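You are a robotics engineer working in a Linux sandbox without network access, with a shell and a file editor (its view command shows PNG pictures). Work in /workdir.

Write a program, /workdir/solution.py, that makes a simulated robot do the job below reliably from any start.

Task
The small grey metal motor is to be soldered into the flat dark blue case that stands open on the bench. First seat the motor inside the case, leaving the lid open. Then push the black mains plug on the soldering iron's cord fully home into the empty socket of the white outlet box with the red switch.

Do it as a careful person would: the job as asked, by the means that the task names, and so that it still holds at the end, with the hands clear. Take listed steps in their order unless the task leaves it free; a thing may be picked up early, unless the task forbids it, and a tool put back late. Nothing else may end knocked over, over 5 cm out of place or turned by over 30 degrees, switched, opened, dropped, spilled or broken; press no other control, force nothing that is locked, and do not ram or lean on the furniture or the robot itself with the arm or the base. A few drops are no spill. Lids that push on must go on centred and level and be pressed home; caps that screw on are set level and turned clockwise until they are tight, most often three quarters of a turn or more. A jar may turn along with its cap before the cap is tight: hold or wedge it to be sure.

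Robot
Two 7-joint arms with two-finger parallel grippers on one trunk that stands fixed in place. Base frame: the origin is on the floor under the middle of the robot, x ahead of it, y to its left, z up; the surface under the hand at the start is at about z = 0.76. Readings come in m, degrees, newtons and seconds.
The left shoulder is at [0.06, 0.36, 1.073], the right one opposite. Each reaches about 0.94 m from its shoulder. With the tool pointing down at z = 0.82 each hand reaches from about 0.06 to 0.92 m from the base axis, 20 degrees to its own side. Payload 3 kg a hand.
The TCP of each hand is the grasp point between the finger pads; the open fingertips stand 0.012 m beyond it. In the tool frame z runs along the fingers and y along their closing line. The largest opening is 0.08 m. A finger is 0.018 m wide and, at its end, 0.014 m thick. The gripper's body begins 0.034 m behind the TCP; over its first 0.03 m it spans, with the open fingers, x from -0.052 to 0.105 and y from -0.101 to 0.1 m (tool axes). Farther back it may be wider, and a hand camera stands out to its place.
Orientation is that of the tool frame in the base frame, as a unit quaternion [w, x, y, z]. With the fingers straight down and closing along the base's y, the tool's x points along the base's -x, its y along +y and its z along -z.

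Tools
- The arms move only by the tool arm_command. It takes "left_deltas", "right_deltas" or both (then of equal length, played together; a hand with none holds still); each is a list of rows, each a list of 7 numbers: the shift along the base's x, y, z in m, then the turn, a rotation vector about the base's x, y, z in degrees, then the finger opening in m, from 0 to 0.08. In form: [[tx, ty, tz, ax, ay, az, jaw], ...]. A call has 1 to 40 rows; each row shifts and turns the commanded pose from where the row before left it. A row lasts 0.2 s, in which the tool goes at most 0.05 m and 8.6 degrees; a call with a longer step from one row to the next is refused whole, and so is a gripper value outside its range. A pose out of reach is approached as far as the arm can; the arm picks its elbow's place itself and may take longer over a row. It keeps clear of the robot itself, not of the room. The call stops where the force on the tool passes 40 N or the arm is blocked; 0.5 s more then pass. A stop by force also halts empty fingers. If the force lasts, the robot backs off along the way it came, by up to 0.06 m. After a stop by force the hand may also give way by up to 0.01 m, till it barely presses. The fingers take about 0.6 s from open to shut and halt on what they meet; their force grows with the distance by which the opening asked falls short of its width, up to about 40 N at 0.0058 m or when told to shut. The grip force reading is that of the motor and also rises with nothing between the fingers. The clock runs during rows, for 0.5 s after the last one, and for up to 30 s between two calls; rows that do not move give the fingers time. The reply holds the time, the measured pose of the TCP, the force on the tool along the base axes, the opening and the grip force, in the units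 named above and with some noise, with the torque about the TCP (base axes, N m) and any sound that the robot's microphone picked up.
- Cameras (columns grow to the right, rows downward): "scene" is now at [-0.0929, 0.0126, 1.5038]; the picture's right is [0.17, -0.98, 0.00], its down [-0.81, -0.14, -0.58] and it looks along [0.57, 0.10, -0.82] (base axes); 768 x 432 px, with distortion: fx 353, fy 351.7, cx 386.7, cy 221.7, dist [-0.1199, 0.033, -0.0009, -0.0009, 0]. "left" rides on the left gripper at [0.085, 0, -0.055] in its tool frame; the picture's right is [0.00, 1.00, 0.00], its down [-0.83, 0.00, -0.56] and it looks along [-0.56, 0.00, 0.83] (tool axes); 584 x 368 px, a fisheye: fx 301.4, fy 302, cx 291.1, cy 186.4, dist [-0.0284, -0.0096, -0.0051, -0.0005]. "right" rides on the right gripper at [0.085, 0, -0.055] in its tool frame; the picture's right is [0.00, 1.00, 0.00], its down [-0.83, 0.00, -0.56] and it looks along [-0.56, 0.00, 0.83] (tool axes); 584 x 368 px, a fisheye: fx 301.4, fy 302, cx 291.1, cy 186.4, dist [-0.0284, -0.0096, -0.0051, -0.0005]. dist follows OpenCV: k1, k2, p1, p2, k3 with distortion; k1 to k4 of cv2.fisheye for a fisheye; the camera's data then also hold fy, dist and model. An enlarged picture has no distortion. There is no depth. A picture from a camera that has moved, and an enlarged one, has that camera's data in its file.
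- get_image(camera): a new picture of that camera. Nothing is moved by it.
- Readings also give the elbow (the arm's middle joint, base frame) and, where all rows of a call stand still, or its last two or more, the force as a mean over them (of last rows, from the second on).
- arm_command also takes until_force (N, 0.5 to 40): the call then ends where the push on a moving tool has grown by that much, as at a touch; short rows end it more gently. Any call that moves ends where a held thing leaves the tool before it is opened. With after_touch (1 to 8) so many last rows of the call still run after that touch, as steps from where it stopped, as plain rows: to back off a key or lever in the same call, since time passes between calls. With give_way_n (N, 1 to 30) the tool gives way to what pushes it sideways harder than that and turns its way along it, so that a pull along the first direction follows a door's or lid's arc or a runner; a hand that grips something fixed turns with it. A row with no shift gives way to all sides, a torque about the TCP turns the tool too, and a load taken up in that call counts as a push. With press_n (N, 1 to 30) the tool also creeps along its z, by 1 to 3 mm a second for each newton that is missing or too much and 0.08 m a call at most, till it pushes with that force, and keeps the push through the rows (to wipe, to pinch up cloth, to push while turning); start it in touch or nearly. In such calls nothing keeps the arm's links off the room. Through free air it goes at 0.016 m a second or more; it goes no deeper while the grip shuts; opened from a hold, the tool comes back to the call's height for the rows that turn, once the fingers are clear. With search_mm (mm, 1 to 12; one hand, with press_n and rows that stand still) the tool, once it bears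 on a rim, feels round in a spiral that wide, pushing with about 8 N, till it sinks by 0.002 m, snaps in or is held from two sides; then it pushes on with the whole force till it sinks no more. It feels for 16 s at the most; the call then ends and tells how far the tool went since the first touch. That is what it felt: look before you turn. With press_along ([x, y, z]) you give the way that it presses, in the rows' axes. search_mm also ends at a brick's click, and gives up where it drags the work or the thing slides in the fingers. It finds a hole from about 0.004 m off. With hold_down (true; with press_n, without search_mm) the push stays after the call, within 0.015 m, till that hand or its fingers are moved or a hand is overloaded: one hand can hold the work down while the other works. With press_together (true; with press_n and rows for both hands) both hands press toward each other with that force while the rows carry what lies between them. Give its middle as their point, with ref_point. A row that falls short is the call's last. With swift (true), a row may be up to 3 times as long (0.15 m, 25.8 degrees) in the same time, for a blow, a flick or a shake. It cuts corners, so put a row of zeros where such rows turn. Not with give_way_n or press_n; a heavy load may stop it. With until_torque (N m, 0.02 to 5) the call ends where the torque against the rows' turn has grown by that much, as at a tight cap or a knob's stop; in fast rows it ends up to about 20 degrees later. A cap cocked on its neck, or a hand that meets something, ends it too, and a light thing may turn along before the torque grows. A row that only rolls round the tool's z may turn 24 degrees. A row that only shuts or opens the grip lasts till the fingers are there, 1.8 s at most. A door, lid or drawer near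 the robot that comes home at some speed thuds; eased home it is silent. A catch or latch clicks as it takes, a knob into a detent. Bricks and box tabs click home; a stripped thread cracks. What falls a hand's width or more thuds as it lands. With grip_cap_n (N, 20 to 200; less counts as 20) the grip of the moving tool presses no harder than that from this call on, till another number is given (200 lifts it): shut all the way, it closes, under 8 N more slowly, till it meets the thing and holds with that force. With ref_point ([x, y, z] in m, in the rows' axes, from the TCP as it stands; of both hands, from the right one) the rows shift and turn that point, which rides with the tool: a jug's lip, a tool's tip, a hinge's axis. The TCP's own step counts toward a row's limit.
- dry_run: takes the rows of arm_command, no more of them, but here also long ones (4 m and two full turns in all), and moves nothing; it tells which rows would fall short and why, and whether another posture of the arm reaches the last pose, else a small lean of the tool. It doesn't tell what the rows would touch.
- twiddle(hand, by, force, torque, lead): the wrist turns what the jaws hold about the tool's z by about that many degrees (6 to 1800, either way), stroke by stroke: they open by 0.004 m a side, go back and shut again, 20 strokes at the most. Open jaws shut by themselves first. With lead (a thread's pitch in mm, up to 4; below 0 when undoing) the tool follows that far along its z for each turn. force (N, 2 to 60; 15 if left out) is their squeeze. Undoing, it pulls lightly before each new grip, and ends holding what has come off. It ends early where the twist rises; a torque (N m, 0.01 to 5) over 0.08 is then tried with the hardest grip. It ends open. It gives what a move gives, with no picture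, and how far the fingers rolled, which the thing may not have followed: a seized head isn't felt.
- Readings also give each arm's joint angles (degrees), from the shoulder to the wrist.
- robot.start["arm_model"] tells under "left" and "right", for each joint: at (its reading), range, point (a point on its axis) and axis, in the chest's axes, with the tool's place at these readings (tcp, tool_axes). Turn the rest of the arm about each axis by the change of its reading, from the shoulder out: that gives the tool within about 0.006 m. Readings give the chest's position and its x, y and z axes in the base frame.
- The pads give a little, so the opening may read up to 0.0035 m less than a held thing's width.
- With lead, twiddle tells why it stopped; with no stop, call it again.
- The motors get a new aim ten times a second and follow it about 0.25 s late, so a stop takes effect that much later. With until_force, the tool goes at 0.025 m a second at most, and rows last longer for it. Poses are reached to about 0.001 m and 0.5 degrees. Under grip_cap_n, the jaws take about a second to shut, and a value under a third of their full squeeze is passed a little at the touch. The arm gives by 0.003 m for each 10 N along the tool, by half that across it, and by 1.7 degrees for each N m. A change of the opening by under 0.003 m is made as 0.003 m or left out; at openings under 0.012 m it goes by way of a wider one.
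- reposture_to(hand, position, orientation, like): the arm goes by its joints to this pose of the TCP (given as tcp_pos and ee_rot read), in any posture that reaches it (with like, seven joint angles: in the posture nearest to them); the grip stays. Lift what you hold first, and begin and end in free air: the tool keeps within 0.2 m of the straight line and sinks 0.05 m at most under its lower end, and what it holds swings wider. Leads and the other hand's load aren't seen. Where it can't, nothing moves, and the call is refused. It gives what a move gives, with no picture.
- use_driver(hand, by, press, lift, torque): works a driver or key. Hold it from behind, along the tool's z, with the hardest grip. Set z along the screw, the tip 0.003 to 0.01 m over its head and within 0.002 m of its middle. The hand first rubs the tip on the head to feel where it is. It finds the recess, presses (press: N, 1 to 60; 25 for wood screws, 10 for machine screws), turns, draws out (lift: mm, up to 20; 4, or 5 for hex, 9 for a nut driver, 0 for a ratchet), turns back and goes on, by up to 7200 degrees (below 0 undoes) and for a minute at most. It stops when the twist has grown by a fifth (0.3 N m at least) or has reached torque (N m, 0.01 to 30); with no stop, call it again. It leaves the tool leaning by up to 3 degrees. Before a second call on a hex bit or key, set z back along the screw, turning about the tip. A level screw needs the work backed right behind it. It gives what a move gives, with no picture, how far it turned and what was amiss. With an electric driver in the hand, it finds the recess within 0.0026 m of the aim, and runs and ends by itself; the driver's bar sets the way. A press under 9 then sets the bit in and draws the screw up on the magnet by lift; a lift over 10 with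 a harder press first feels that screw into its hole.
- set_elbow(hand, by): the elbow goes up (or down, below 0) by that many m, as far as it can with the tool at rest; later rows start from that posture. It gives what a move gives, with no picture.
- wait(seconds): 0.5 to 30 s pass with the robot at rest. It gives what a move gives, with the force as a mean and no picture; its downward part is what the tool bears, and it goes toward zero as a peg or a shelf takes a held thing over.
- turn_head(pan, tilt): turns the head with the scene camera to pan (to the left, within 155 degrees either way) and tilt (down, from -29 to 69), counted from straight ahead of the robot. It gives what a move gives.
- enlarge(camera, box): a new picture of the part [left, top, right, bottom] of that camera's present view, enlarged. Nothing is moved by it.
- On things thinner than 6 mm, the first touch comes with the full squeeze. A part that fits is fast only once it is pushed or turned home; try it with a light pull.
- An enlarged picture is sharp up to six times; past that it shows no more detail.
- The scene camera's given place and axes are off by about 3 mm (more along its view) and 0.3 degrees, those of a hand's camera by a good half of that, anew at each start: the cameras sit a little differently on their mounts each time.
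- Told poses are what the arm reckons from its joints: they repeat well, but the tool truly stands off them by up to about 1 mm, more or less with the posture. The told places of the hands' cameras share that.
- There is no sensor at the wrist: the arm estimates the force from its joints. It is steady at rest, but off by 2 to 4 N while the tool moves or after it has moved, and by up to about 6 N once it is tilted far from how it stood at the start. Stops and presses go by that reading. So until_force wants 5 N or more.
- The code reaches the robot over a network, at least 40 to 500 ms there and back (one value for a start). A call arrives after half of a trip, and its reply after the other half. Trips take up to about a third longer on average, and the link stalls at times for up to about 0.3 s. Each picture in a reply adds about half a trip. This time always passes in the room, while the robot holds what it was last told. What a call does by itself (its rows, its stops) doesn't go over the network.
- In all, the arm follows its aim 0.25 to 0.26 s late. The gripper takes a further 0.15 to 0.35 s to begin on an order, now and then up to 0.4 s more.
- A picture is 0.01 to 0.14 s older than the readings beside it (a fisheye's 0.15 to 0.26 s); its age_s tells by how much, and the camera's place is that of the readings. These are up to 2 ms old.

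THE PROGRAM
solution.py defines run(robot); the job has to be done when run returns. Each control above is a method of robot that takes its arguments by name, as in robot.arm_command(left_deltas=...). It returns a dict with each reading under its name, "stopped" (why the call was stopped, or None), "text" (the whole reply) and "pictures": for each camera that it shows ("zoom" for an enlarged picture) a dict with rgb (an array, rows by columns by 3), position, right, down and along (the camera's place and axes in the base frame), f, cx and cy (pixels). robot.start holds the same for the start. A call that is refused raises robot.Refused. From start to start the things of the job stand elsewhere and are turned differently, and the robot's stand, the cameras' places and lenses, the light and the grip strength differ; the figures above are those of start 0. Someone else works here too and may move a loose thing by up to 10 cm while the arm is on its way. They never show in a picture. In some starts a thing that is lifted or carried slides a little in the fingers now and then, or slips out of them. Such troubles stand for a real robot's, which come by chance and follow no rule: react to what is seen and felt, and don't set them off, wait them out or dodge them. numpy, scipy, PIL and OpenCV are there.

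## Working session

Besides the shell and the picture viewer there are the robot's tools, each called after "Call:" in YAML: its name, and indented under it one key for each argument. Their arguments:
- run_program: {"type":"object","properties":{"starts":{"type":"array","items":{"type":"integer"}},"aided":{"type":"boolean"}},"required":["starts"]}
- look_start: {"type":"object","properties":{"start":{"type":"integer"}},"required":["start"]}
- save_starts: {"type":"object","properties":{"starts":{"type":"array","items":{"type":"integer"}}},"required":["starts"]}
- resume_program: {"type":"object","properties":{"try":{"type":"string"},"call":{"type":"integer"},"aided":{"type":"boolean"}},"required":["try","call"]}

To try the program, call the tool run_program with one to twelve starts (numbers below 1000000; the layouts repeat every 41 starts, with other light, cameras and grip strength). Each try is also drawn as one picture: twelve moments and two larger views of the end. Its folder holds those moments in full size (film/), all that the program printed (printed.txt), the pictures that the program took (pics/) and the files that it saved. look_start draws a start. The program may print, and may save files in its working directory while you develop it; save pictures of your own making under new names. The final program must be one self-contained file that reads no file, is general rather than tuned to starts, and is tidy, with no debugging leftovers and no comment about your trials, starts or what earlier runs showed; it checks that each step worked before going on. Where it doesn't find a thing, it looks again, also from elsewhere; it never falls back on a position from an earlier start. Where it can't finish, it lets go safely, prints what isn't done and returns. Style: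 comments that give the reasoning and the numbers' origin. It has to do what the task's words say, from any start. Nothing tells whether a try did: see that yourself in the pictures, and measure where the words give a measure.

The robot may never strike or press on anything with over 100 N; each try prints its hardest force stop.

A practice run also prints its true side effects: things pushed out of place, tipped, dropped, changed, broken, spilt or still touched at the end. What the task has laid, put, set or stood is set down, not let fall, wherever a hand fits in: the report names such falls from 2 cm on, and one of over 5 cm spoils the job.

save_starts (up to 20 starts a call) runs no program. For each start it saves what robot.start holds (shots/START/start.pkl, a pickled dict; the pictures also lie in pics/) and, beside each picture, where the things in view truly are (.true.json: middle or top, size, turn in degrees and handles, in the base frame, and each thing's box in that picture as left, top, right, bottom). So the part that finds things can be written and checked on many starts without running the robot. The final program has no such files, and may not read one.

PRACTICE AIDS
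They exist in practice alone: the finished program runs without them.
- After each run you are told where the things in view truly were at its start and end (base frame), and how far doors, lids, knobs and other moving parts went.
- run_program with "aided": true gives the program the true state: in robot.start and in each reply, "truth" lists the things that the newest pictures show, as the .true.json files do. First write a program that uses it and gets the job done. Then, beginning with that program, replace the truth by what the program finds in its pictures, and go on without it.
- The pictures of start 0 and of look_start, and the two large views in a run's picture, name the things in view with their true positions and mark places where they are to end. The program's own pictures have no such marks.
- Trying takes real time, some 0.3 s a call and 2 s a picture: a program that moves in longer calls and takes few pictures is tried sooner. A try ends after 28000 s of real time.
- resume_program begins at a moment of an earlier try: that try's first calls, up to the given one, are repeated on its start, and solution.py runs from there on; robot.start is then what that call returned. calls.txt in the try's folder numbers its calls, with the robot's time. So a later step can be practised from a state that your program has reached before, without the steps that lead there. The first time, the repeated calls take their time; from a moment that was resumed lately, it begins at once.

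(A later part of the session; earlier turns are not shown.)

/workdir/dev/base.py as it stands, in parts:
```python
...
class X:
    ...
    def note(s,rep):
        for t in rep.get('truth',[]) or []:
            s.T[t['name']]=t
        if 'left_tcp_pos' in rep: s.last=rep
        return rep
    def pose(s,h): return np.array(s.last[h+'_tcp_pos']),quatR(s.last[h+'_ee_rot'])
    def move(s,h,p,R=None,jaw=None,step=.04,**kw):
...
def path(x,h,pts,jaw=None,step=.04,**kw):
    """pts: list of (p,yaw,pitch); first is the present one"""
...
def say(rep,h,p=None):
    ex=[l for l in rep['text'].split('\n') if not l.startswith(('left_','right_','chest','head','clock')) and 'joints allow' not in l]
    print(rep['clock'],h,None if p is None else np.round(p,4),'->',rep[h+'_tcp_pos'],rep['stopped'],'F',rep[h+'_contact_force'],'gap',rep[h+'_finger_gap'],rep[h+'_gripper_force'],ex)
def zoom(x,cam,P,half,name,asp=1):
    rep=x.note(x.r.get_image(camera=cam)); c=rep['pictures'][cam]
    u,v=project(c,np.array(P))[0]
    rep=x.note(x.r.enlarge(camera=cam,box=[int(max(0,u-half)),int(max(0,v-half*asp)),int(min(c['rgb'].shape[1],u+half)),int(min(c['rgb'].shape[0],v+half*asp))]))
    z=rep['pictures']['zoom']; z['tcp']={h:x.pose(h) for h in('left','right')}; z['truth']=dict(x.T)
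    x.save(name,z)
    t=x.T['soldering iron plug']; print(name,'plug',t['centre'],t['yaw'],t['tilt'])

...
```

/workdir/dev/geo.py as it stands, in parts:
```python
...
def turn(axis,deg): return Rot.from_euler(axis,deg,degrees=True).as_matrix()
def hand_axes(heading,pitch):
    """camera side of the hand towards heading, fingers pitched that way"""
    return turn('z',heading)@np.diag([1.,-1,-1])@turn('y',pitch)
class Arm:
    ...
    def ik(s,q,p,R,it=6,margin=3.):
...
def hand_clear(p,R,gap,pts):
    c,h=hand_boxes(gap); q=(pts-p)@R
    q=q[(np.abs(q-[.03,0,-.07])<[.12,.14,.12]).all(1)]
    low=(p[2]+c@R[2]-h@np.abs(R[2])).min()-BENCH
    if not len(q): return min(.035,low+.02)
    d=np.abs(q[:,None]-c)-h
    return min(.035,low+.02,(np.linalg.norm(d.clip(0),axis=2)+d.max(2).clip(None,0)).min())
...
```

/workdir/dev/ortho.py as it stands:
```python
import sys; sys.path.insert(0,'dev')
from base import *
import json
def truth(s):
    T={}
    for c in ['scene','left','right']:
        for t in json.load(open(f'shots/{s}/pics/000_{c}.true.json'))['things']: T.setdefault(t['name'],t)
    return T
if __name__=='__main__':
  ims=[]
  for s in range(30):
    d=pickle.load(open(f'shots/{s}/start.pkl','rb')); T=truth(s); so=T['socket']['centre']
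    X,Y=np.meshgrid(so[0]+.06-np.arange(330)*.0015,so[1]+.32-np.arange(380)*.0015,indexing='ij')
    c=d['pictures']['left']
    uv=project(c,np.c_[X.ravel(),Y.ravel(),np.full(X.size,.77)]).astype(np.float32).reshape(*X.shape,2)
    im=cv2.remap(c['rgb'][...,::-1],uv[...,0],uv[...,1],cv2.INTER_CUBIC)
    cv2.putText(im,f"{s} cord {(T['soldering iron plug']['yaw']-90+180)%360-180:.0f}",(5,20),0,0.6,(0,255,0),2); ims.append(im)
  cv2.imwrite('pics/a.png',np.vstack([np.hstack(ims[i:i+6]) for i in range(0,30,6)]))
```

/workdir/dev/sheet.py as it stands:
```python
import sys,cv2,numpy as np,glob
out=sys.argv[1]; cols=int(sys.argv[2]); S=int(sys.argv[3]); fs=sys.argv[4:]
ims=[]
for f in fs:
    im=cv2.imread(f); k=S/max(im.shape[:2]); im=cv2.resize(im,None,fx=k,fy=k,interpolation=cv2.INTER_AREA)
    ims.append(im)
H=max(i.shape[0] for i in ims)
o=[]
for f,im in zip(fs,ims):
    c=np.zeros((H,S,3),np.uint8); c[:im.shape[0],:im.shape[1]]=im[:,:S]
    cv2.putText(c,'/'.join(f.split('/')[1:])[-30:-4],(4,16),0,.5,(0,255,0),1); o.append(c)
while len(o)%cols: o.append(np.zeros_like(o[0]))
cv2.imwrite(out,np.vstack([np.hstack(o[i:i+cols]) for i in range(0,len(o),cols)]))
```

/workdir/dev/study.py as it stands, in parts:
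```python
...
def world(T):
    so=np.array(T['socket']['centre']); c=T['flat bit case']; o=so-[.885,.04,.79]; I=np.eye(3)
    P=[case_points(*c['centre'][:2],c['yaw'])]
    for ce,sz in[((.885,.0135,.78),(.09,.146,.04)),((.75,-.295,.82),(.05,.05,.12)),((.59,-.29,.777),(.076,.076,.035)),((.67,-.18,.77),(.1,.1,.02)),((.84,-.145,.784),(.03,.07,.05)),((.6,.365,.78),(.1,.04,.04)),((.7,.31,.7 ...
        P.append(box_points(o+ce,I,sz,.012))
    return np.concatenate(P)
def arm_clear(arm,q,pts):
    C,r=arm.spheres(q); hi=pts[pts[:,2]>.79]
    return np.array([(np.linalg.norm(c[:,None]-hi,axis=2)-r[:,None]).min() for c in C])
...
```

View /workdir/pics/a.png

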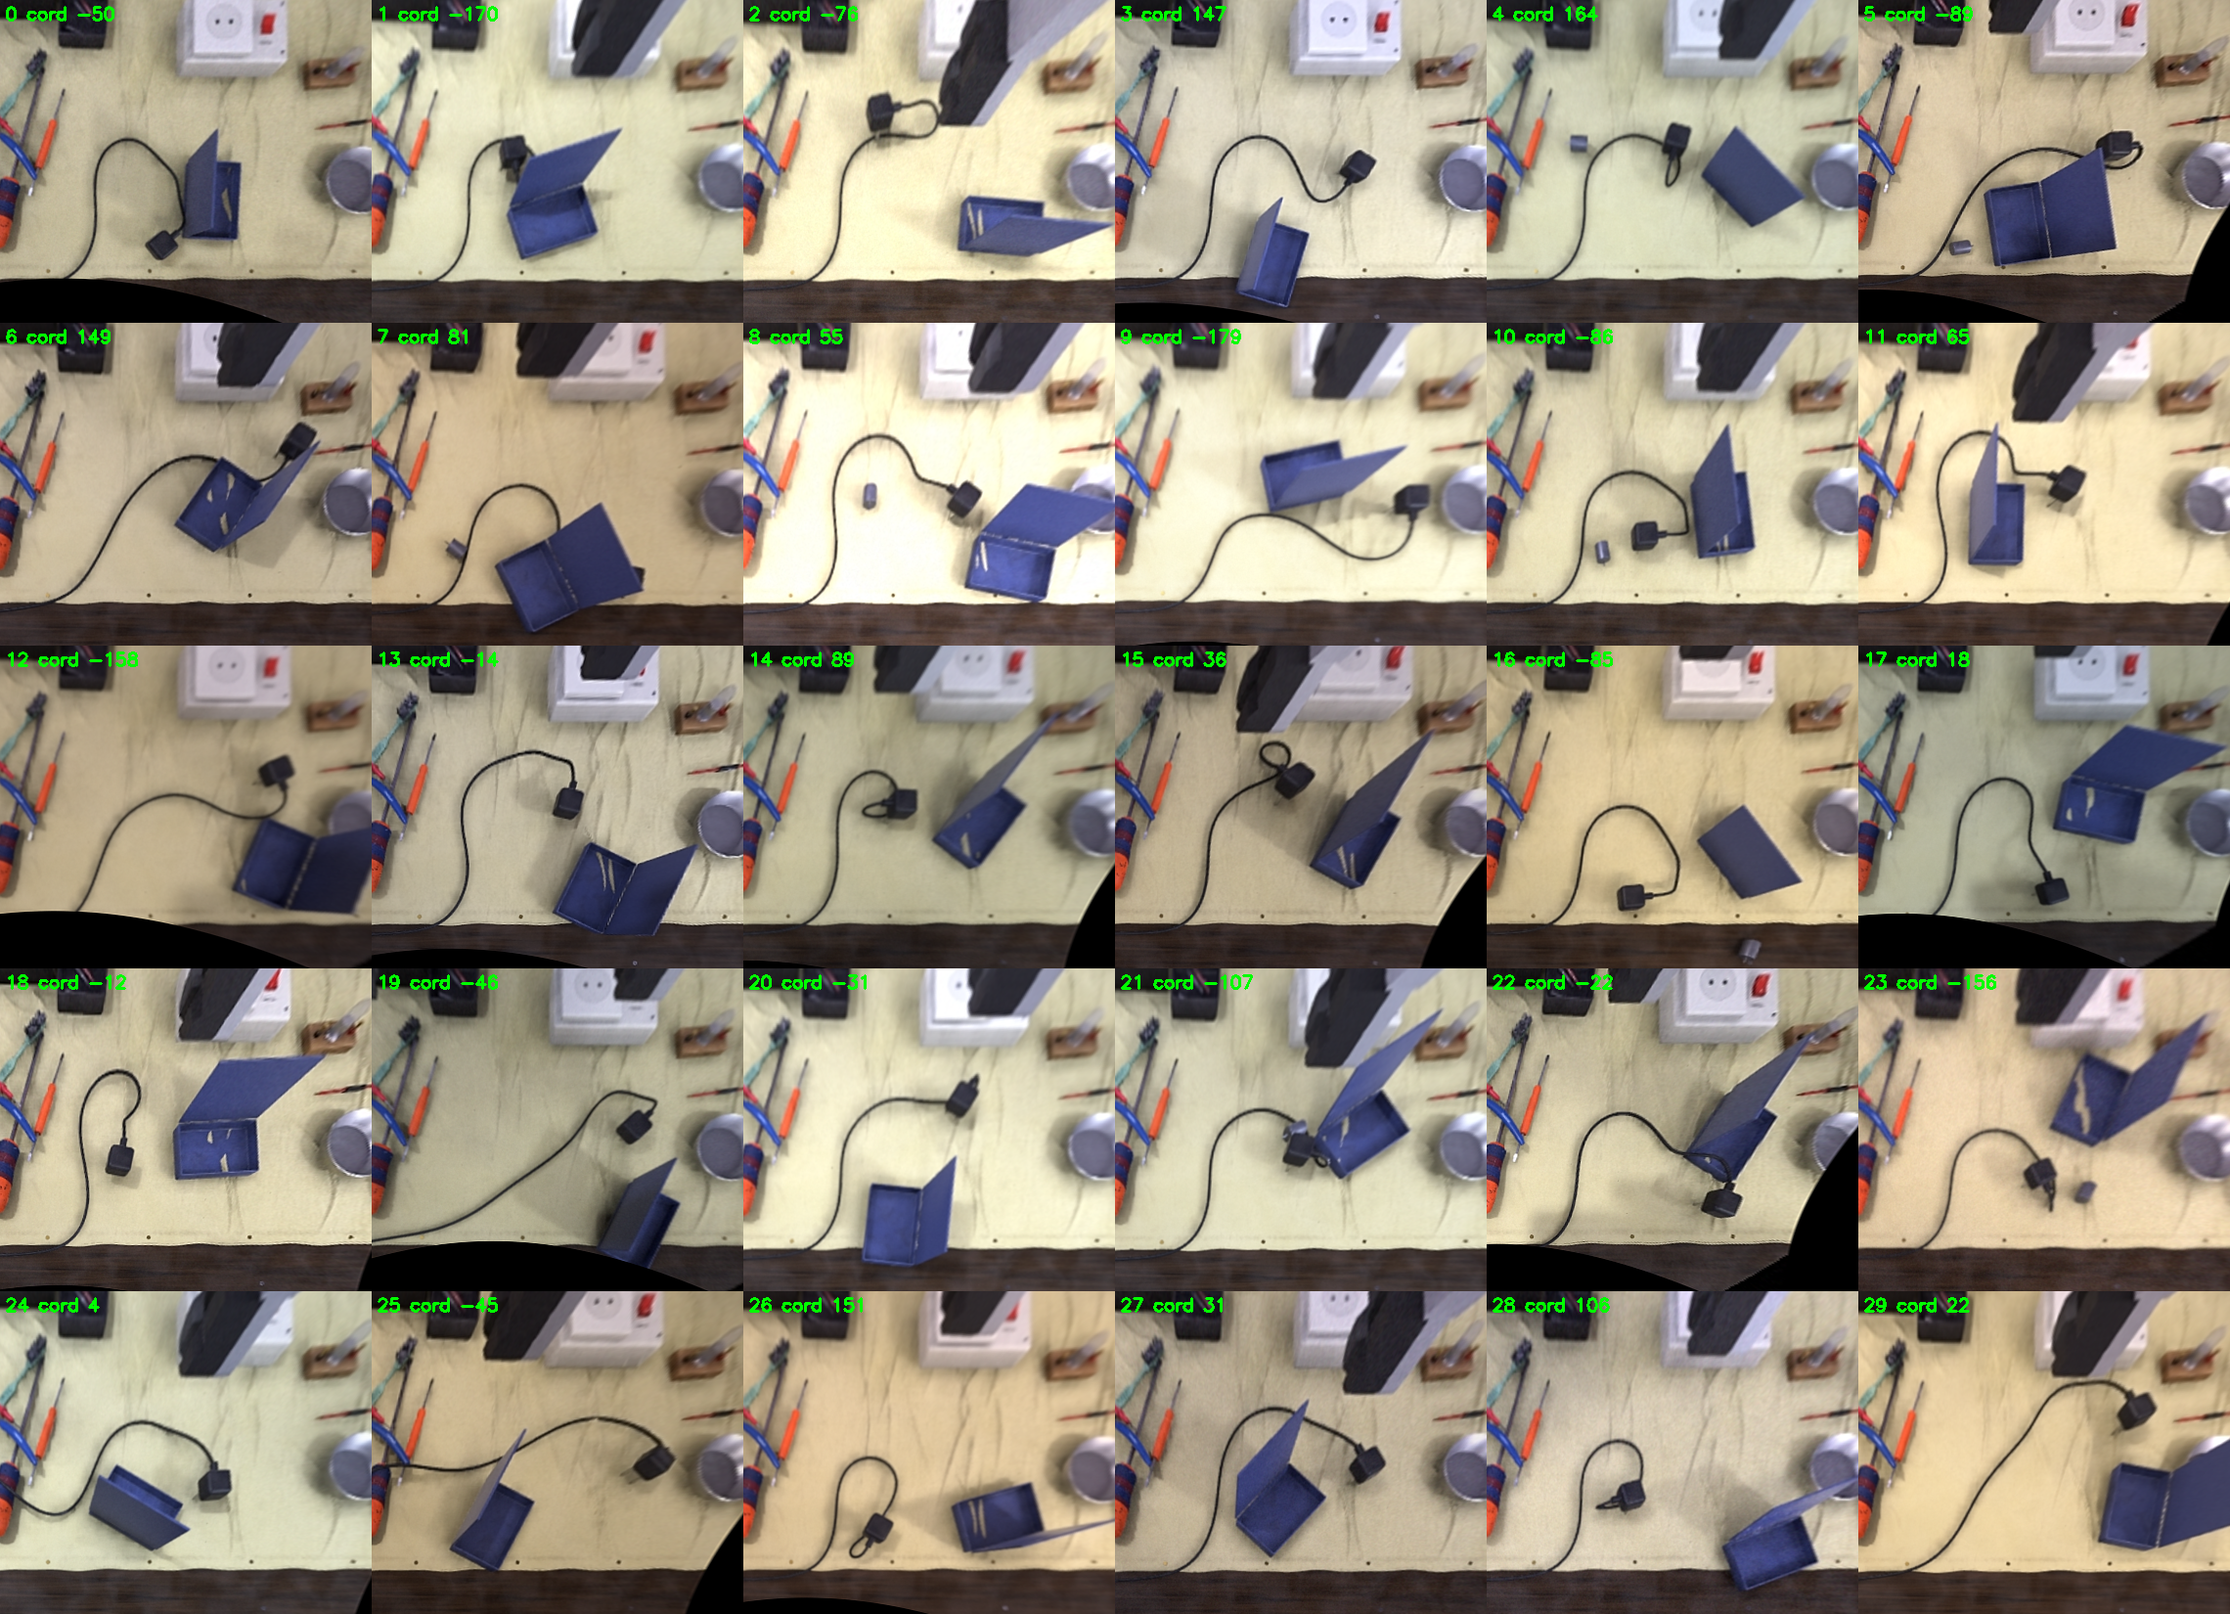

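```bash
cd /workdir; cat > dev/study2.py <<'E'
import sys; sys.path.insert(0,'dev')
from study import *
for s in range(30):
    d=pickle.load(open(f'shots/{s}/start.pkl','rb')); T=truth(s); pts=world(T); so=np.array(T['socket']['centre'])
    pl=np.array(T['soldering iron plug']['centre'])+[0,0,.0095]; cord=T['soldering iron plug']['yaw']-90
    out=[]
    for h in['left','right']:
        arm=Arm(d['arm_model'][h],np.array(d['chest position']))
        C=[(ph,a) for ph in range(20,51,5) for a in(.008,)]
        R=np.array([hand_axes(0,ph) for ph,a in C]); p=np.array([[so[0]-a,so[1],.8155] for ph,a in C])-.004*R[:,:,2]
        q,e=arm.ik(np.tile([22.,70,0,60,0,15,-158],(len(C),1)),p,R,30)
        ok=[i for i in range(len(C)) if e[i]<.0005 and q[i,3]>35]
        if not ok: continue
        i=ok[0]; need=C[i][0]
        pv=max(hand_clear(p[i]+[-.046,dy,-.002+.012],R[i],.034,pts[pts[:,2]>.802]) for dy in(-.025,0,.025))
        for side in(1,-1):
            K=[(ph,hd) for ph in (-30,-20,-10,0,10,20,30,40,50) for hd in (cord+(180 if side==1 else 0)+360*np.arange(-2,3)) if abs(hd)<290]
            qq=np.tile(q[i],(len(K),1)); worst=np.zeros(len(K))
            Rg=np.array([hand_axes(hd,ph) for ph,hd in K]); pg=np.array([pl+turn('z',hd)@[-.008,0,.002] for ph,hd in K])-.004*Rg[:,:,2]
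            for f in np.linspace(0,1,13)[1:]:
                qq,e=arm.ik(qq,p[i]+f*(pg-p[i])+[-.08*np.sin(np.pi*f),0,.12*min(1,4*f)],np.array([hand_axes(hd*f,need*max(0,1-2*f)+ph*max(0,2*f-1)) for ph,hd in K])); worst=np.maximum(worst,e)
            qq,e=arm.ik(qq,pg,Rg,10); worst=np.maximum(worst,e); ac=arm_clear(arm,qq,pts); r=[]
            for k,(ph,hd) in enumerate(K):
                if worst[k]>.002: continue
                c=min(ac[k],max(min(hand_clear(pg[k]+t*dd,Rg[k],.048,pts) for t in(0,.02,.04,.06,.09)) for dd in(-Rg[k][:,2],np.array([0,0,1.]))))
                if c>.002: r.append(f'{ph}:{c*1000:.0f}')
            if r: out.append(f"{h[0]}{need}(pv{pv*1000:.0f}) {'B' if side==1 else 'f'}{int(K[k][1])%360} "+','.join(r))
    print(s,' | '.join(out))
E
time python3 dev/study2.py
```

```text
0 l30(pv35) B130 -30:7 | l30(pv35) f310 20:9,30:17,40:29
1 l30(pv35) B10 -30:25,-20:13,-10:4 | l30(pv35) f190 20:12,30:27
2 l30(pv35) B104 -30:4,-20:15,-10:34,0:35,10:35,20:35,30:35 | l30(pv35) f284 -30:35,-20:35,-10:35,0:35,10:35,20:35,30:35,40:35,50:25
3 l30(pv35) B327 -20:35,-10:35,0:35,10:35,20:35,30:17 | l30(pv35) f147 -20:23,-10:35,0:35,10:35,20:35
4 l30(pv35) B344 -20:6 | l30(pv35) f164 10:11,20:21
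5 l30(pv35) B91 -30:11,-20:24,-10:24,0:24,10:24,20:33 | l30(pv35) f271 -30:4,-20:20,-10:35,0:34,10:26,20:12
6 r35(pv35) B329 -10:12,0:3 | r35(pv35) f149 20:13
7 l30(pv35) B261 -30:21,-30:21,-20:11,-20:11,-10:4,-10:4 | l30(pv35) f81 20:13,30:26,40:35,50:35
8 l20(pv35) B235 20:9,30:22,40:35,50:35 | l20(pv35) f55 -30:16,-20:4
9 l30(pv35) B1 20:11,30:21,40:22,50:19 | l30(pv35) f181 -30:6
10 l30(pv35) B94 -30:30,-20:35,-10:31,0:22,10:10 | l30(pv35) f274 10:4,10:4,20:22,30:35,40:35,50:35
11 l30(pv35) B245 -30:20,-20:20,-10:20,0:20,10:21,20:23,30:17 | l30(pv35) f65 -30:16,-20:26,-10:29,0:35,10:34,20:33,30:33,40:34,50:35
12 l30(pv35) B22 0:35,10:35,20:35,30:27,40:11 | l30(pv35) f202 -20:7,-10:16,0:24
13 l30(pv35) B166 -30:19,-20:30,-10:35,0:35,10:35,20:35 | l30(pv35) f346 -30:19,-20:23,-10:23,0:24,10:25,20:26,30:24,40:20
14 r20(pv35) B269 20:17,30:32,40:35,50:35 | r20(pv35) f89 -30:27,-20:22,-10:14,0:6
15 r25(pv35) B216 10:4 | r25(pv35) f36 -10:29,0:20,10:9
16 l20(pv35) B95 -30:35,-20:35,-10:35,0:35,10:35,20:35,30:29,40:10 | l20(pv35) f275 -30:19,-30:19,-20:24,-20:24,-10:33,-10:33,0:35,0:35,10:35,10:35,20:35,30:35,40:35,50:35
17 r45(pv4) B198 -30:35,-20:35,-10:35,0:35,10:35,20:35,30:35,40:33 | r45(pv4) f18 -30:35,-20:35,-10:35,0:35,10:35,20:35,30:35,40:35
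18 l30(pv35) B168 -30:25,-20:31,-10:35,0:35,10:35,20:23,30:7 | l30(pv35) f348 -30:21,-20:31,-10:35,0:35,10:35,20:31,30:27
19 l40(pv35) B134 -10:12,0:24 | l40(pv35) f314 -10:18,0:8 | r35(pv35) B134 -10:12,0:24,10:34,20:35,30:35,40:29,50:22 | r35(pv35) f314 -30:28,-20:28,-10:18,0:8
20 l30(pv35) B149 -30:5,-20:7,-10:13,0:24,10:34 | l30(pv35) f329 -10:23,0:35,10:35,20:35,30:25
21 l30(pv14) B73 -30:11,-20:2 | l30(pv14) f253 10:8,20:18,30:21,40:21,50:21
22 r25(pv22) B158 -30:30,-20:30,-10:30,0:30,10:16 | r25(pv22) f338 -20:16,-10:30,0:35,10:35,20:35,30:35,40:35,50:35
23 l50(pv7) B24 -30:18,-20:18,-10:18,0:18,10:18,20:20,30:24,40:29,50:35 | l50(pv7) f204 -30:18,-20:18,-10:18,0:18,10:18,20:18,30:19,40:21,50:25
24 l50(pv35) B184 -30:4,-20:13,-10:12,0:11,10:12,20:13,30:14 | l50(pv35) f4 -30:6,-20:7,-10:7,0:6,10:5,20:4
25 l30(pv35) B135 -30:35,-20:35,-10:35,0:35,10:35 | l30(pv35) f315 -20:25,-10:35,0:35,10:35,20:35,30:35,40:35,50:30
26 l30(pv35) B331 -30:35,-20:35,-10:35,0:35,10:35,20:35,30:35 | l30(pv35) f151 -30:35,-20:35,-10:35,0:35,10:35,20:35,30:35,40:35,50:32
27 l30(pv35) B211 -30:24,-20:23,-10:23,0:23,10:19,20:5 | l30(pv35) f31 -30:5,-20:19,-10:22,0:23,10:23,20:23,30:22,40:22,50:22
28 r25(pv35) B286 -30:35,-20:35,-10:35,0:35,10:35,20:35,30:35,40:35,50:35 | r25(pv35) f106 -30:29,-20:34,-10:35,0:35,10:35,20:35,30:35,40:21
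29 l30(pv35) B202 -20:3,-10:10,0:16 | l30(pv35) f22 0:35,10:34,20:24,30:15
real	0m4.825s
user	0m4.761s
sys	0m0.120s
```

```bash
cd /workdir; cat > dev/exp1.py <<'E'
PLAN={(.73,.04):('left',5,149,30),(.705,-.01):('left',10,91,30),(.696,.156):('left',-22,10,30),(.714,.081):('left',-20,-16,30),(.682,.103):('left',15,184,48),(.654,.091):('left',-30,73,30)}
def pose_path(x,h,pts,jaw=None,step=.04,**kw):
    rows=[]; p0,R0=x.pose(h)
    if jaw is not None: x.jaw[h]=jaw
    for (pa,ya,ta),(pb,yb,tb) in zip(pts,pts[1:]):
        pa=np.array(pa); pb=np.array(pb)
        n=max(1,int(np.ceil(max(np.linalg.norm(pb-pa)/step,np.hypot(yb-ya,tb-ta)/7.5))))
        for i in range(1,n+1):
            f=i/n; p=pa+f*(pb-pa); R=hand_axes(ya+f*(yb-ya),ta+f*(tb-ta))
            rows.append([*(p-p0).tolist(),*np.degrees(Rot.from_matrix(R@R0.T).as_rotvec()).tolist(),x.jaw[h]]); p0,R0=p,R
    for i in range(0,len(rows),40):
        rep=x.note(x.r.arm_command(**{h+'_deltas':rows[i:i+40]},**kw))
        if rep["stopped"] or "leant" in rep["text"] or "reach" in rep["text"]: say(rep,h,p0)
    return rep
def tp(x):
    t=x.T['soldering iron plug']; return t['centre'],t['yaw'],t['tilt']
def run(robot):
    x=X(robot)
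    t=x.T['soldering iron plug']; pl=np.array(t['centre'])+[0,0,.0095]; so=np.array(x.T['socket']['centre'])
    h,rho,head,th=PLAN[tuple(t['centre'][:2])]; sg=1 if h=='left' else -1; o='right' if sg>0 else 'left'
    a=.008 if th<40 else .011; D=h+'_deltas'
    x.move(o,[.4,-.5*sg,1.07]); robot.turn_head(pan=-5*sg,tilt=45)
    R=hand_axes(head,rho); g=pl+turn('z',head)@[-a,0,.002]-R[:,2]*.004
    p0,_=x.pose(h); up=np.array([0,0,1.]); back=-R[:,2]
    pose_path(x,h,[(p0,180,0),(g+up*.2,head,0),(g+back*.07+up*.08,head,rho),(g+back*.07,head,rho)],jaw=.048)
    pose_path(x,h,[(g+back*.07,head,rho),(g,head,rho)],step=.015)
    x.jaw[h]=0; rep=x.note(robot.arm_command(**{D:[[0]*7]},grip_cap_n=20)); say(rep,h)
    R2=hand_axes(0,th)
    def tcp(tip,tau):
        s,c=np.sin(np.radians(tau)),np.cos(np.radians(tau))
        return np.array(tip)-[a*c+.031*s,0,a*s-.031*c]-R2[:,2]*.004
    tip=np.array([so[0]-.044,so[1],.796]); tau=th-rho
    pre=tcp(tip-[.006,0,0],tau); hi=pre+[-.04,0,.09]
    pose_path(x,h,[(g,head,rho),(g+back*.07,head,rho),(g+back*.07+up*.04,head,rho),((g+hi)/2*[1,1,0]+[-.05,0,.92],head/2,max(rho,0)),(hi,0,th),(pre+[-.01,0,0],0,th)],step=.025)
    pose_path(x,h,[(pre,0,th),(pre,0,th),(pre,0,th)])
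    zoom(x,h,pre,140,'c0')
    for tt in list(np.arange(tau,0,-8))+[0,0]:
        p=tcp(tip,tt)
        rep=pose_path(x,h,[(x.pose(h)[0],0,th),(p,0,th),(p,0,th),(p,0,th),(p,0,th)],step=.002)
        print(tt,tp(x),np.round((x.pose(h)[0]-p)*1000,1),np.round(rep[h+'_contact_force']))
    zoom(x,h,pre,140,'c1')
    tgt=tcp([so[0],so[1],.7845],0); p=x.pose(h)[0]
    pose_path(x,h,[(p,0,th),(p+[-.008,0,0],0,th),(p+[-.008,0,.011],0,th),(tgt+[-.02,0,.023],0,th)],step=.005,grip_cap_n=200)
    pose_path(x,h,[(tgt+[-.02,0,.023],0,th),(tgt+[0,0,.023],0,th),(tgt+[0,0,.023],0,th)],step=.005)
    zoom(x,h,tgt,140,'c2')
    rep=x.note(robot.arm_command(**{D:[[0,0,-.002,0,0,0,0]]*15},until_force=12))
    rep=x.note(robot.arm_command(**{D:[[0]*7]*20},press_n=28,press_along=[0,0,-1])); say(rep,h)
    zoom(x,h,tgt,140,'c3')
    rep=x.note(robot.arm_command(**{D:[[0,0,.003,0,0,0,0],[0,0,0,0,0,0,.05]]}))
    p,_=x.pose(h)
    pose_path(x,h,[(p,0,th),(p+[-.03,0,.1],0,th),([.45,.45*sg,1.1],90*sg,0)],jaw=.05)
    zoom(x,'scene',tgt+[-.1,.05,0],80,'c4',.56)
E
cat dev/base.py dev/geo.py dev/exp1.py > solution.py
```

```text
(no output)
```

Call:
run_program:
  starts: [20,1,24]
  aided: true

```text
start 20: the program ran to its end; ended at 55 s after 29 calls; force stops 1, the hardest at 107 N; side effects: none; picture: runs/011_start20/film.png
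truly, at the start (base frame, m): small motor middle [0.292, 0.102, 0.77], turned -143.0 degrees; flat bit case middle [0.554, 0.136, 0.768], turned 84.0 degrees; soldering iron plug middle [0.73, 0.04, 0.781], turned 59.0 degrees; socket middle [0.885, 0.04, 0.79], turned -90.0 degrees; bit case lid middle [0.549, 0.092, 0.816], turned to 95.0 degrees (shut 0.0, open 95.0); steel parts dish middle [0.67, -0.18, 0.77], turned -90.0 degrees; white solvent dish middle [0.59, -0.29, 0.777], turned -90.0 degrees; soldering iron cord middle [0.61, 0.28, 0.765]; large screwdriver middle [0.71, 0.335, 0.771], turned -15.0 degrees; blue bottle cap middle [0.75, -0.295, 0.871], turned -90.0 degrees; nipper handle middle [0.715, 0.34, 0.778], turned to 29.8 degrees (shut 0.0, open 30.0); small screwdriver middle [0.733, 0.292, 0.767], turned -18.0 degrees; alcohol bottle middle [0.75, -0.295, 0.818], turned -90.0 degrees; spliced stiff wire middle [0.772, -0.194, 0.763], turned -82.0 degrees; wire nippers middle [0.708, 0.387, 0.767], turned 5.0 degrees
truly, at the end (base frame, m): small motor middle [0.292, 0.102, 0.77], turned -143.0 degrees; flat bit case middle [0.554, 0.136, 0.768], turned 84.0 degrees; soldering iron plug middle [0.885, 0.04, 0.812], turned -90.0 degrees; socket middle [0.885, 0.04, 0.79], turned -90.0 degrees; large screwdriver middle [0.71, 0.335, 0.771], turned -15.0 degrees; white solvent dish middle [0.59, -0.29, 0.777], turned -90.0 degrees; black meter lead middle [0.673, 0.531, 0.763]; soldering iron cord middle [0.625, 0.282, 0.767]; wire nippers middle [0.708, 0.387, 0.767], turned 5.0 degrees; tweezer leaf middle [0.702, 0.529, 0.769], turned to 3.2 degrees (shut 0.0, open 3.0); soldering iron middle [0.684, 0.595, 0.772], turned 0.0 degrees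; curved tweezers middle [0.707, 0.532, 0.765], turned 46.0 degrees; nipper handle middle [0.715, 0.34, 0.778], turned to 29.8 degrees (shut 0.0, open 30.0); red meter plug middle [0.781, 0.492, 0.793], turned -87.0 degrees; black meter plug middle [0.78, 0.51, 0.793], turned -87.0 degrees
truly, parts that move: bit case lid turns from 0 (shut) to 95 (open) degrees: 95 at the start, 95 to 95 on the way, 95 at the end; nipper handle turns from 0 (shut) to 30 (open) degrees: 29.8 at the start, 29.8 to 29.8 on the way, 29.8 at the end; bench outlet switch turns from -12 (shut) to 12 (open) degrees: -12 at the start, -12 to -12 on the way, -12 at the end; stand solder reel turns from -720 (shut) to 720 (open) degrees: 0 at the start, 0 to 0 on the way, 0 at the end; capacitors drawer slides from 0 (shut) to 105 (open) mm: 0 at the start, 0 to 0 on the way, 0 at the end; cells drawer slides from 0 (shut) to 105 (open) mm: 0 at the start, 0 to 0 on the way, 0 at the end; relays drawer slides from 0 (shut) to 105 (open) mm: 0 at the start, 0 to 0 on the way, 0 at the end; tweezer leaf turns from 0 (shut) to 3 (open) degrees: 3.2 at the start, 3.2 to 3.2 on the way, 3.2 at the end
11.5 left None -> [0.7368, 0.0353, 0.7961] None F [-0.3, -0.9, 1.6] gap 0.034 18.9 []
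c0 plug [0.826, 0.041, 0.814] -90.0 24
25 ([0.832, 0.04, 0.815], -90.0, 24) [-0.1 -0.8  0.2] [-1.  0. -0.]
17 ([0.833, 0.04, 0.815], -89.0, 23) [-2.2 -0.5 -1.3] [-6. -1. -2.]
9 ([0.836, 0.04, 0.817], -90.0, 13) [-0.1 -0.4  1.3] [-7. -2. -1.]
1 ([0.839, 0.041, 0.816], -90.0, 5) [ 0.1  0.6 -0.1] [-6. -0.  0.]
0 ([0.839, 0.041, 0.816], -90.0, 4) [ 0.8  0.4 -0.2] [-6.  0.  0.]
0 ([0.839, 0.04, 0.816], -90.0, 4) [ 0.5  0.2 -0.1] [-3. -0. -1.]
c1 plug [0.839, 0.04, 0.816] -90.0 4
c2 plug [0.882, 0.041, 0.828] -90.0 3
47.2 left None -> [0.8764, 0.0394, 0.8273] None F [-5.5, 1.8, 27.2] gap 0.034 38.7 []
c3 plug [0.884, 0.04, 0.813] -90.0 4
c4 plug [0.885, 0.04, 0.812] -90.0 1

start 1: the program ran to its end; ended at 62 s after 32 calls; force stops 1, the hardest at 116 N; side effects: none; picture: runs/011_start1/film.png
truly, at the start (base frame, m): small motor middle [0.337, 0.071, 0.77], turned 11.0 degrees; flat bit case middle [0.607, 0.088, 0.768], turned -162.0 degrees; soldering iron plug middle [0.696, 0.156, 0.781], turned -80.0 degrees; socket middle [0.885, 0.04, 0.79], turned -90.0 degrees; blue bottle cap middle [0.75, -0.295, 0.871], turned -90.0 degrees; steel parts dish middle [0.67, -0.18, 0.77], turned -90.0 degrees; white solvent dish middle [0.59, -0.29, 0.777], turned -90.0 degrees; bit case lid middle [0.649, 0.102, 0.816], turned to 95.0 degrees (shut 0.0, open 95.0); alcohol bottle middle [0.75, -0.295, 0.818], turned -90.0 degrees; soldering iron cord middle [0.593, 0.296, 0.764]; large screwdriver middle [0.71, 0.335, 0.771], turned -15.0 degrees; spliced stiff wire middle [0.772, -0.194, 0.763], turned -82.0 degrees; test lamp middle [0.84, -0.145, 0.784], turned -85.0 degrees; nipper handle middle [0.715, 0.34, 0.778], turned to 29.8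 degrees (shut 0.0, open 30.0); wire nippers middle [0.708, 0.387, 0.767], turned 5.0 degrees; small screwdriver middle [0.733, 0.292, 0.767], turned -18.0 degrees
truly, at the end (base frame, m): small motor middle [0.337, 0.071, 0.77], turned 11.0 degrees; flat bit case middle [0.607, 0.088, 0.768], turned -162.0 degrees; soldering iron plug middle [0.859, 0.032, 0.816], turned -89.0 degrees; socket middle [0.885, 0.04, 0.79], turned -90.0 degrees; large screwdriver middle [0.71, 0.335, 0.771], turned -15.0 degrees; white solvent dish middle [0.59, -0.29, 0.777], turned -90.0 degrees; black meter lead middle [0.673, 0.531, 0.763]; wire nippers middle [0.708, 0.387, 0.767], turned 5.0 degrees; tweezer leaf middle [0.702, 0.529, 0.769], turned to 3.2 degrees (shut 0.0, open 3.0); soldering iron middle [0.684, 0.595, 0.772], turned 1.0 degrees; soldering iron cord middle [0.638, 0.271, 0.765]; curved tweezers middle [0.707, 0.532, 0.765], turned 46.0 degrees; nipper handle middle [0.716, 0.34, 0.778], turned to 29.8 degrees (shut 0.0, open 30.0); red meter plug middle [0.781, 0.492, 0.793], turned -87.0 degrees; black meter plug middle [0.78, 0.51, 0.793], turned -87.0 degrees; black test probe middle [0.759, 0.439, 0.766], turned 10.0 degrees
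truly, parts that move: bit case lid turns from 0 (shut) to 95 (open) degrees: 95 at the start, 95 to 95 on the way, 95 at the end; nipper handle turns from 0 (shut) to 30 (open) degrees: 29.8 at the start, 29.8 to 29.8 on the way, 29.8 at the end; bench outlet switch turns from -12 (shut) to 12 (open) degrees: -12 at the start, -12 to -12 on the way, -12 at the end; stand solder reel turns from -720 (shut) to 720 (open) degrees: 0 at the start, 0 to 0 on the way, 0 at the end; capacitors drawer slides from 0 (shut) to 105 (open) mm: 0 at the start, 0 to 0 on the way, 0 at the end; cells drawer slides from 0 (shut) to 105 (open) mm: 0 at the start, 0 to 0 on the way, 0 at the end; relays drawer slides from 0 (shut) to 105 (open) mm: 0 at the start, 0 to 0 on the way, 0 at the end; iron temperature wheel turns from -125 (shut) to 125 (open) degrees: 25 at the start, 25 to 25 on the way, 25 at the end
14.5 left None -> [0.69, 0.1553, 0.7959] None F [-0.1, 0.6, -1.0] gap 0.034 20.4 []
c0 plug [0.818, 0.04, 0.807] -90.0 51
52 ([0.825, 0.039, 0.809], -90.0, 51) [ 0.4 -0.5  0.1] [ 0.  1. -2.]
44 ([0.826, 0.04, 0.812], -90.0, 51) [-0.9 -0.3 -0.5] [-0. -1. -2.]
36 ([0.827, 0.04, 0.814], -90.0, 48) [-2.  -0.4 -1.4] [-7.  1. -3.]
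28 ([0.83, 0.039, 0.817], -90.0, 36) [ 0.1 -0.6  2.3] [-8. -1.  1.]
20 ([0.836, 0.042, 0.82], -90.0, 31) [3.8 1.8 2.6] [2. 0. 5.]
12 ([0.836, 0.041, 0.82], -90.0, 31) [0.2 0.7 0.7] [1. 2. 4.]
4 ([0.839, 0.039, 0.82], -90.0, 30) [ 0.1 -1.1 -1.1] [0. 0. 4.]
0 ([0.841, 0.04, 0.82], -90.0, 30) [-1.   0.1 -1.7] [3. 1. 2.]
0 ([0.842, 0.04, 0.821], -90.0, 30) [ 0.2  0.1 -1. ] [ 2. -1. -1.]
c1 plug [0.842, 0.04, 0.821] -90.0 31
c2 plug [0.886, 0.039, 0.834] -90.0 31
53.4 left None -> [0.8774, 0.0363, 0.8231] None F [-8.9, 3.9, 26.9] gap 0.034 33.6 []
c3 plug [0.89, 0.036, 0.818] -90.0 42
c4 plug [0.859, 0.032, 0.816] -89.0 50

start 24: the program ran to its end; ended at 49 s after 30 calls; force stops 1, the hardest at 60 N; side effects: none; picture: runs/011_start24/film.png
truly, at the start (base frame, m): small motor middle [0.326, 0.134, 0.77], turned 131.0 degrees; flat bit case middle [0.662, 0.207, 0.768], turned -31.0 degrees; soldering iron plug middle [0.682, 0.103, 0.781], turned 94.0 degrees; socket middle [0.935, 0.09, 0.79], turned -90.0 degrees; bit case lid middle [0.624, 0.229, 0.816], turned to 95.0 degrees (shut 0.0, open 95.0); large screwdriver middle [0.76, 0.385, 0.771], turned -15.0 degrees; soldering iron cord middle [0.688, 0.378, 0.769]; nipper handle middle [0.766, 0.39, 0.778], turned to 29.8 degrees (shut 0.0, open 30.0); small screwdriver middle [0.783, 0.342, 0.767], turned -18.0 degrees; wire nippers middle [0.758, 0.437, 0.767], turned 5.0 degrees; white solvent dish middle [0.64, -0.24, 0.777], turned -90.0 degrees; red test probe middle [0.82, 0.418, 0.77], turned -138.0 degrees; steel parts dish middle [0.72, -0.13, 0.77], turned -90.0 degrees; black test probe middle [0.809, 0.489, 0.766], turned 10.0 degrees; old toothbrush middle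 [0.843, 0.404, 0.767], turned -37.0 degrees; black meter lead middle [0.723, 0.581, 0.763]
truly, at the end (base frame, m): small motor middle [0.326, 0.134, 0.77], turned 131.0 degrees; flat bit case middle [0.662, 0.207, 0.768], turned -31.0 degrees; soldering iron plug middle [0.935, 0.09, 0.81], turned -90.0 degrees; socket middle [0.935, 0.09, 0.79], turned -90.0 degrees; large screwdriver middle [0.76, 0.385, 0.771], turned -15.0 degrees; bit case lid middle [0.624, 0.229, 0.816], turned to 95.0 degrees (shut 0.0, open 95.0); soldering iron cord middle [0.727, 0.339, 0.777]; wire nippers middle [0.758, 0.437, 0.767], turned 5.0 degrees
truly, parts that move: bit case lid turns from 0 (shut) to 95 (open) degrees: 95 at the start, 95 to 95 on the way, 95 at the end; nipper handle turns from 0 (shut) to 30 (open) degrees: 29.8 at the start, 29.8 to 29.8 on the way, 29.8 at the end; tweezer leaf turns from 0 (shut) to 3 (open) degrees: 3.2 at the start, 3.2 to 3.2 on the way, 3.2 at the end; bench outlet switch turns from -12 (shut) to 12 (open) degrees: -12 at the start, -12 to -12 on the way, -12 at the end; stand solder reel turns from -720 (shut) to 720 (open) degrees: 0 at the start, 0 to 0 on the way, 0 at the end; capacitors drawer slides from 0 (shut) to 105 (open) mm: 0 at the start, 0 to 0 on the way, 0 at the end; cells drawer slides from 0 (shut) to 105 (open) mm: 0 at the start, 0 to 0 on the way, 0 at the end; relays drawer slides from 0 (shut) to 105 (open) mm: 0 at the start, 0 to 0 on the way, 0 at the end
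9.9 left None -> [0.6942, 0.1041, 0.7965] None F [0.6, -0.2, -1.0] gap 0.034 19.8 []
c0 plug [0.874, 0.09, 0.812] -89.0 34
33 ([0.88, 0.089, 0.812], -89.0, 34) [ 0.1 -0.4 -0.4] [-2. -0. -1.]
25 ([0.881, 0.089, 0.814], -90.0, 30) [-1.4 -0.2 -1.1] [-6. -2. -2.]
17 ([0.883, 0.089, 0.816], -90.0, 22) [-0.8 -0.4  1. ] [-7. -1. -1.]
9 ([0.886, 0.089, 0.817], -90.0, 13) [ 0.7 -0.7  1.8] [-8. -0.  1.]
1 ([0.888, 0.089, 0.814], -90.0, 7) [ 0.3 -0.2 -1.3] [-4. -2. -0.]
0 ([0.888, 0.089, 0.814], -90.0, 7) [-0.  -0.2 -1.3] [-4. -1. -1.]
0 ([0.888, 0.09, 0.817], -90.0, 6) [0.2 0.8 1. ] [-2. -3. -0.]
c1 plug [0.888, 0.09, 0.817] -90.0 6
c2 plug [0.932, 0.089, 0.827] -90.0 6
42.9 left None -> [0.9246, 0.0902, 0.8252] None F [-1.0, 2.2, 24.2] gap 0.034 39.8 []
c3 plug [0.934, 0.09, 0.811] -90.0 3
c4 plug [0.935, 0.09, 0.81] -90.0 0
```

```bash
cd /workdir; cut -c1-220 runs/011_start20/calls.txt; tail -12 runs/011_start1/calls.txt | cut -c1-200; cut -c1-200 runs/010_start2/calls.txt | tail -12; python3 dev/sheet.py pics/b.png 5 380 runs/011_start{20,1,24}/c{0,1,2,3,4}.png
```

```text
1 2.9 s arm_command
2 4.4 s turn_head
3 7.8 s arm_command
4 9.7 s arm_command
5 11.5 s arm_command
6 18.3 s arm_command
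7 19.6 s arm_command
8 19.9 s get_image
9 20.4 s enlarge
10 22.6 s arm_command
11 24.6 s arm_command
12 26.9 s arm_command
13 28.9 s arm_command
14 30.5 s arm_command
15 32.1 s arm_command
16 32.5 s get_image
17 32.9 s enlarge
18 36.3 s arm_command
19 38.3 s arm_command
20 38.6 s get_image
21 39.0 s enlarge
22 42.4 s arm_command
23 47.2 s arm_command
24 47.6 s get_image
25 48.0 s enlarge
26 49.6 s arm_command
27 54.2 s arm_command
28 54.6 s get_image
29 55.0 s enlarge
21 42.3 s arm_command
22 44.4 s arm_command
23 44.6 s get_image
24 45.0 s enlarge
25 48.6 s arm_command
26 53.4 s arm_command
27 53.7 s get_image
28 54.1 s enlarge
29 55.7 s arm_command
30 61.1 s arm_command
31 61.4 s get_image
32 61.8 s enlarge
9 19.5 s arm_command
10 19.6 s get_image
11 19.7 s enlarge
12 23.4 s arm_command
13 28.0 s arm_command
14 29.2 s arm_command
15 29.3 s get_image
16 29.4 s enlarge
17 31.5 s arm_command
18 35.7 s arm_command
19 35.8 s get_image
20 35.9 s enlarge
```

View /workdir/pics/b.png

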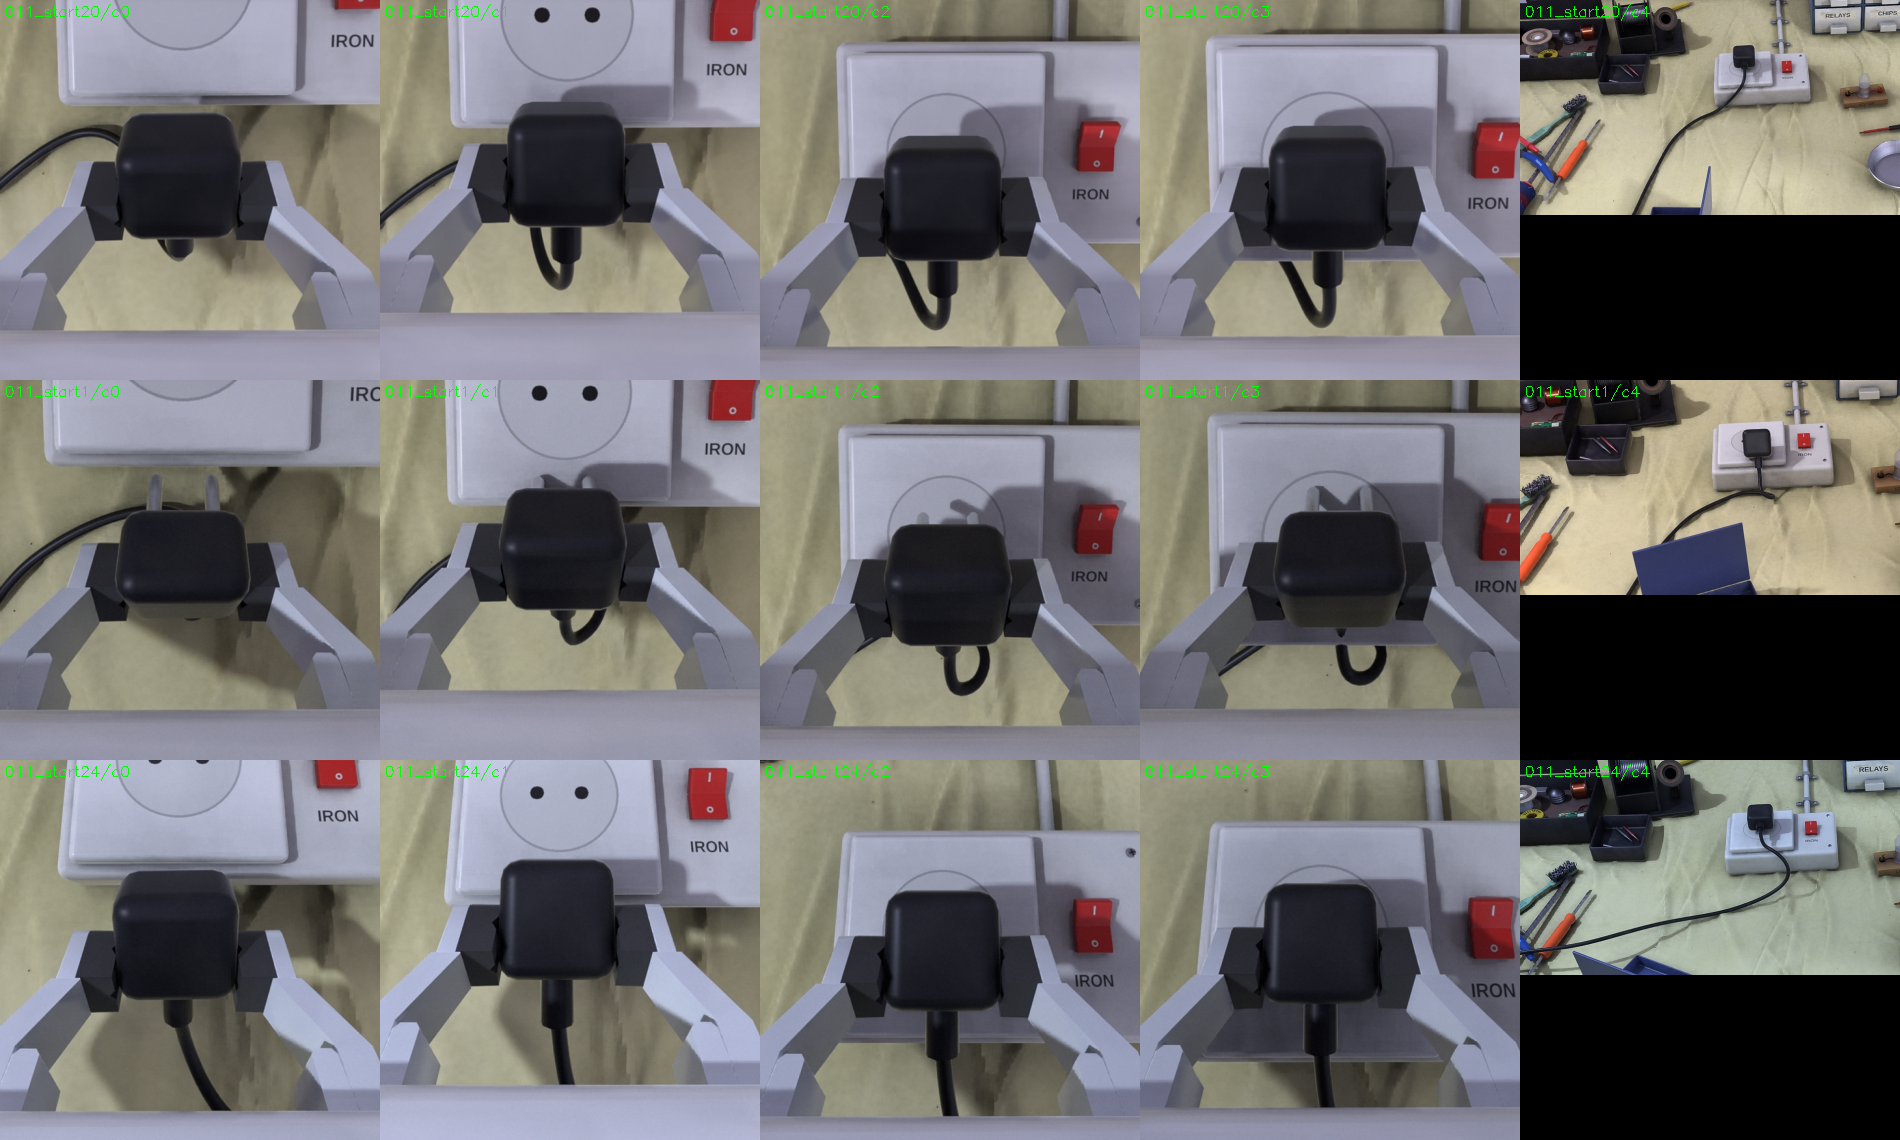

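```bash
cd /workdir; cat > dev/exp2.py <<'E'
def tp(x):
    t=x.T.get('soldering iron plug'); return t and (t['centre'],t['yaw'],t['tilt'])
def run(robot):
    x=X(robot); h='left'; D='left_deltas'
    def c(rows,**kw):
        rep=x.note(robot.arm_command(**{D:rows},**kw)); say(rep,h); print('   ',tp(x),rep[h+'_moment'])
    c([[0,0,-.002,0,0,0,0]]*15,until_force=12)
    c([[0]*7]*20,press_n=28,press_along=[0,0,-1])
    c([[0]*7]*3)
    c([[0,0,.003,0,0,0,0],[0,0,0,0,0,0,.05]])
E
cat dev/base.py dev/geo.py dev/exp2.py > solution.py
```

```text
(no output)
```

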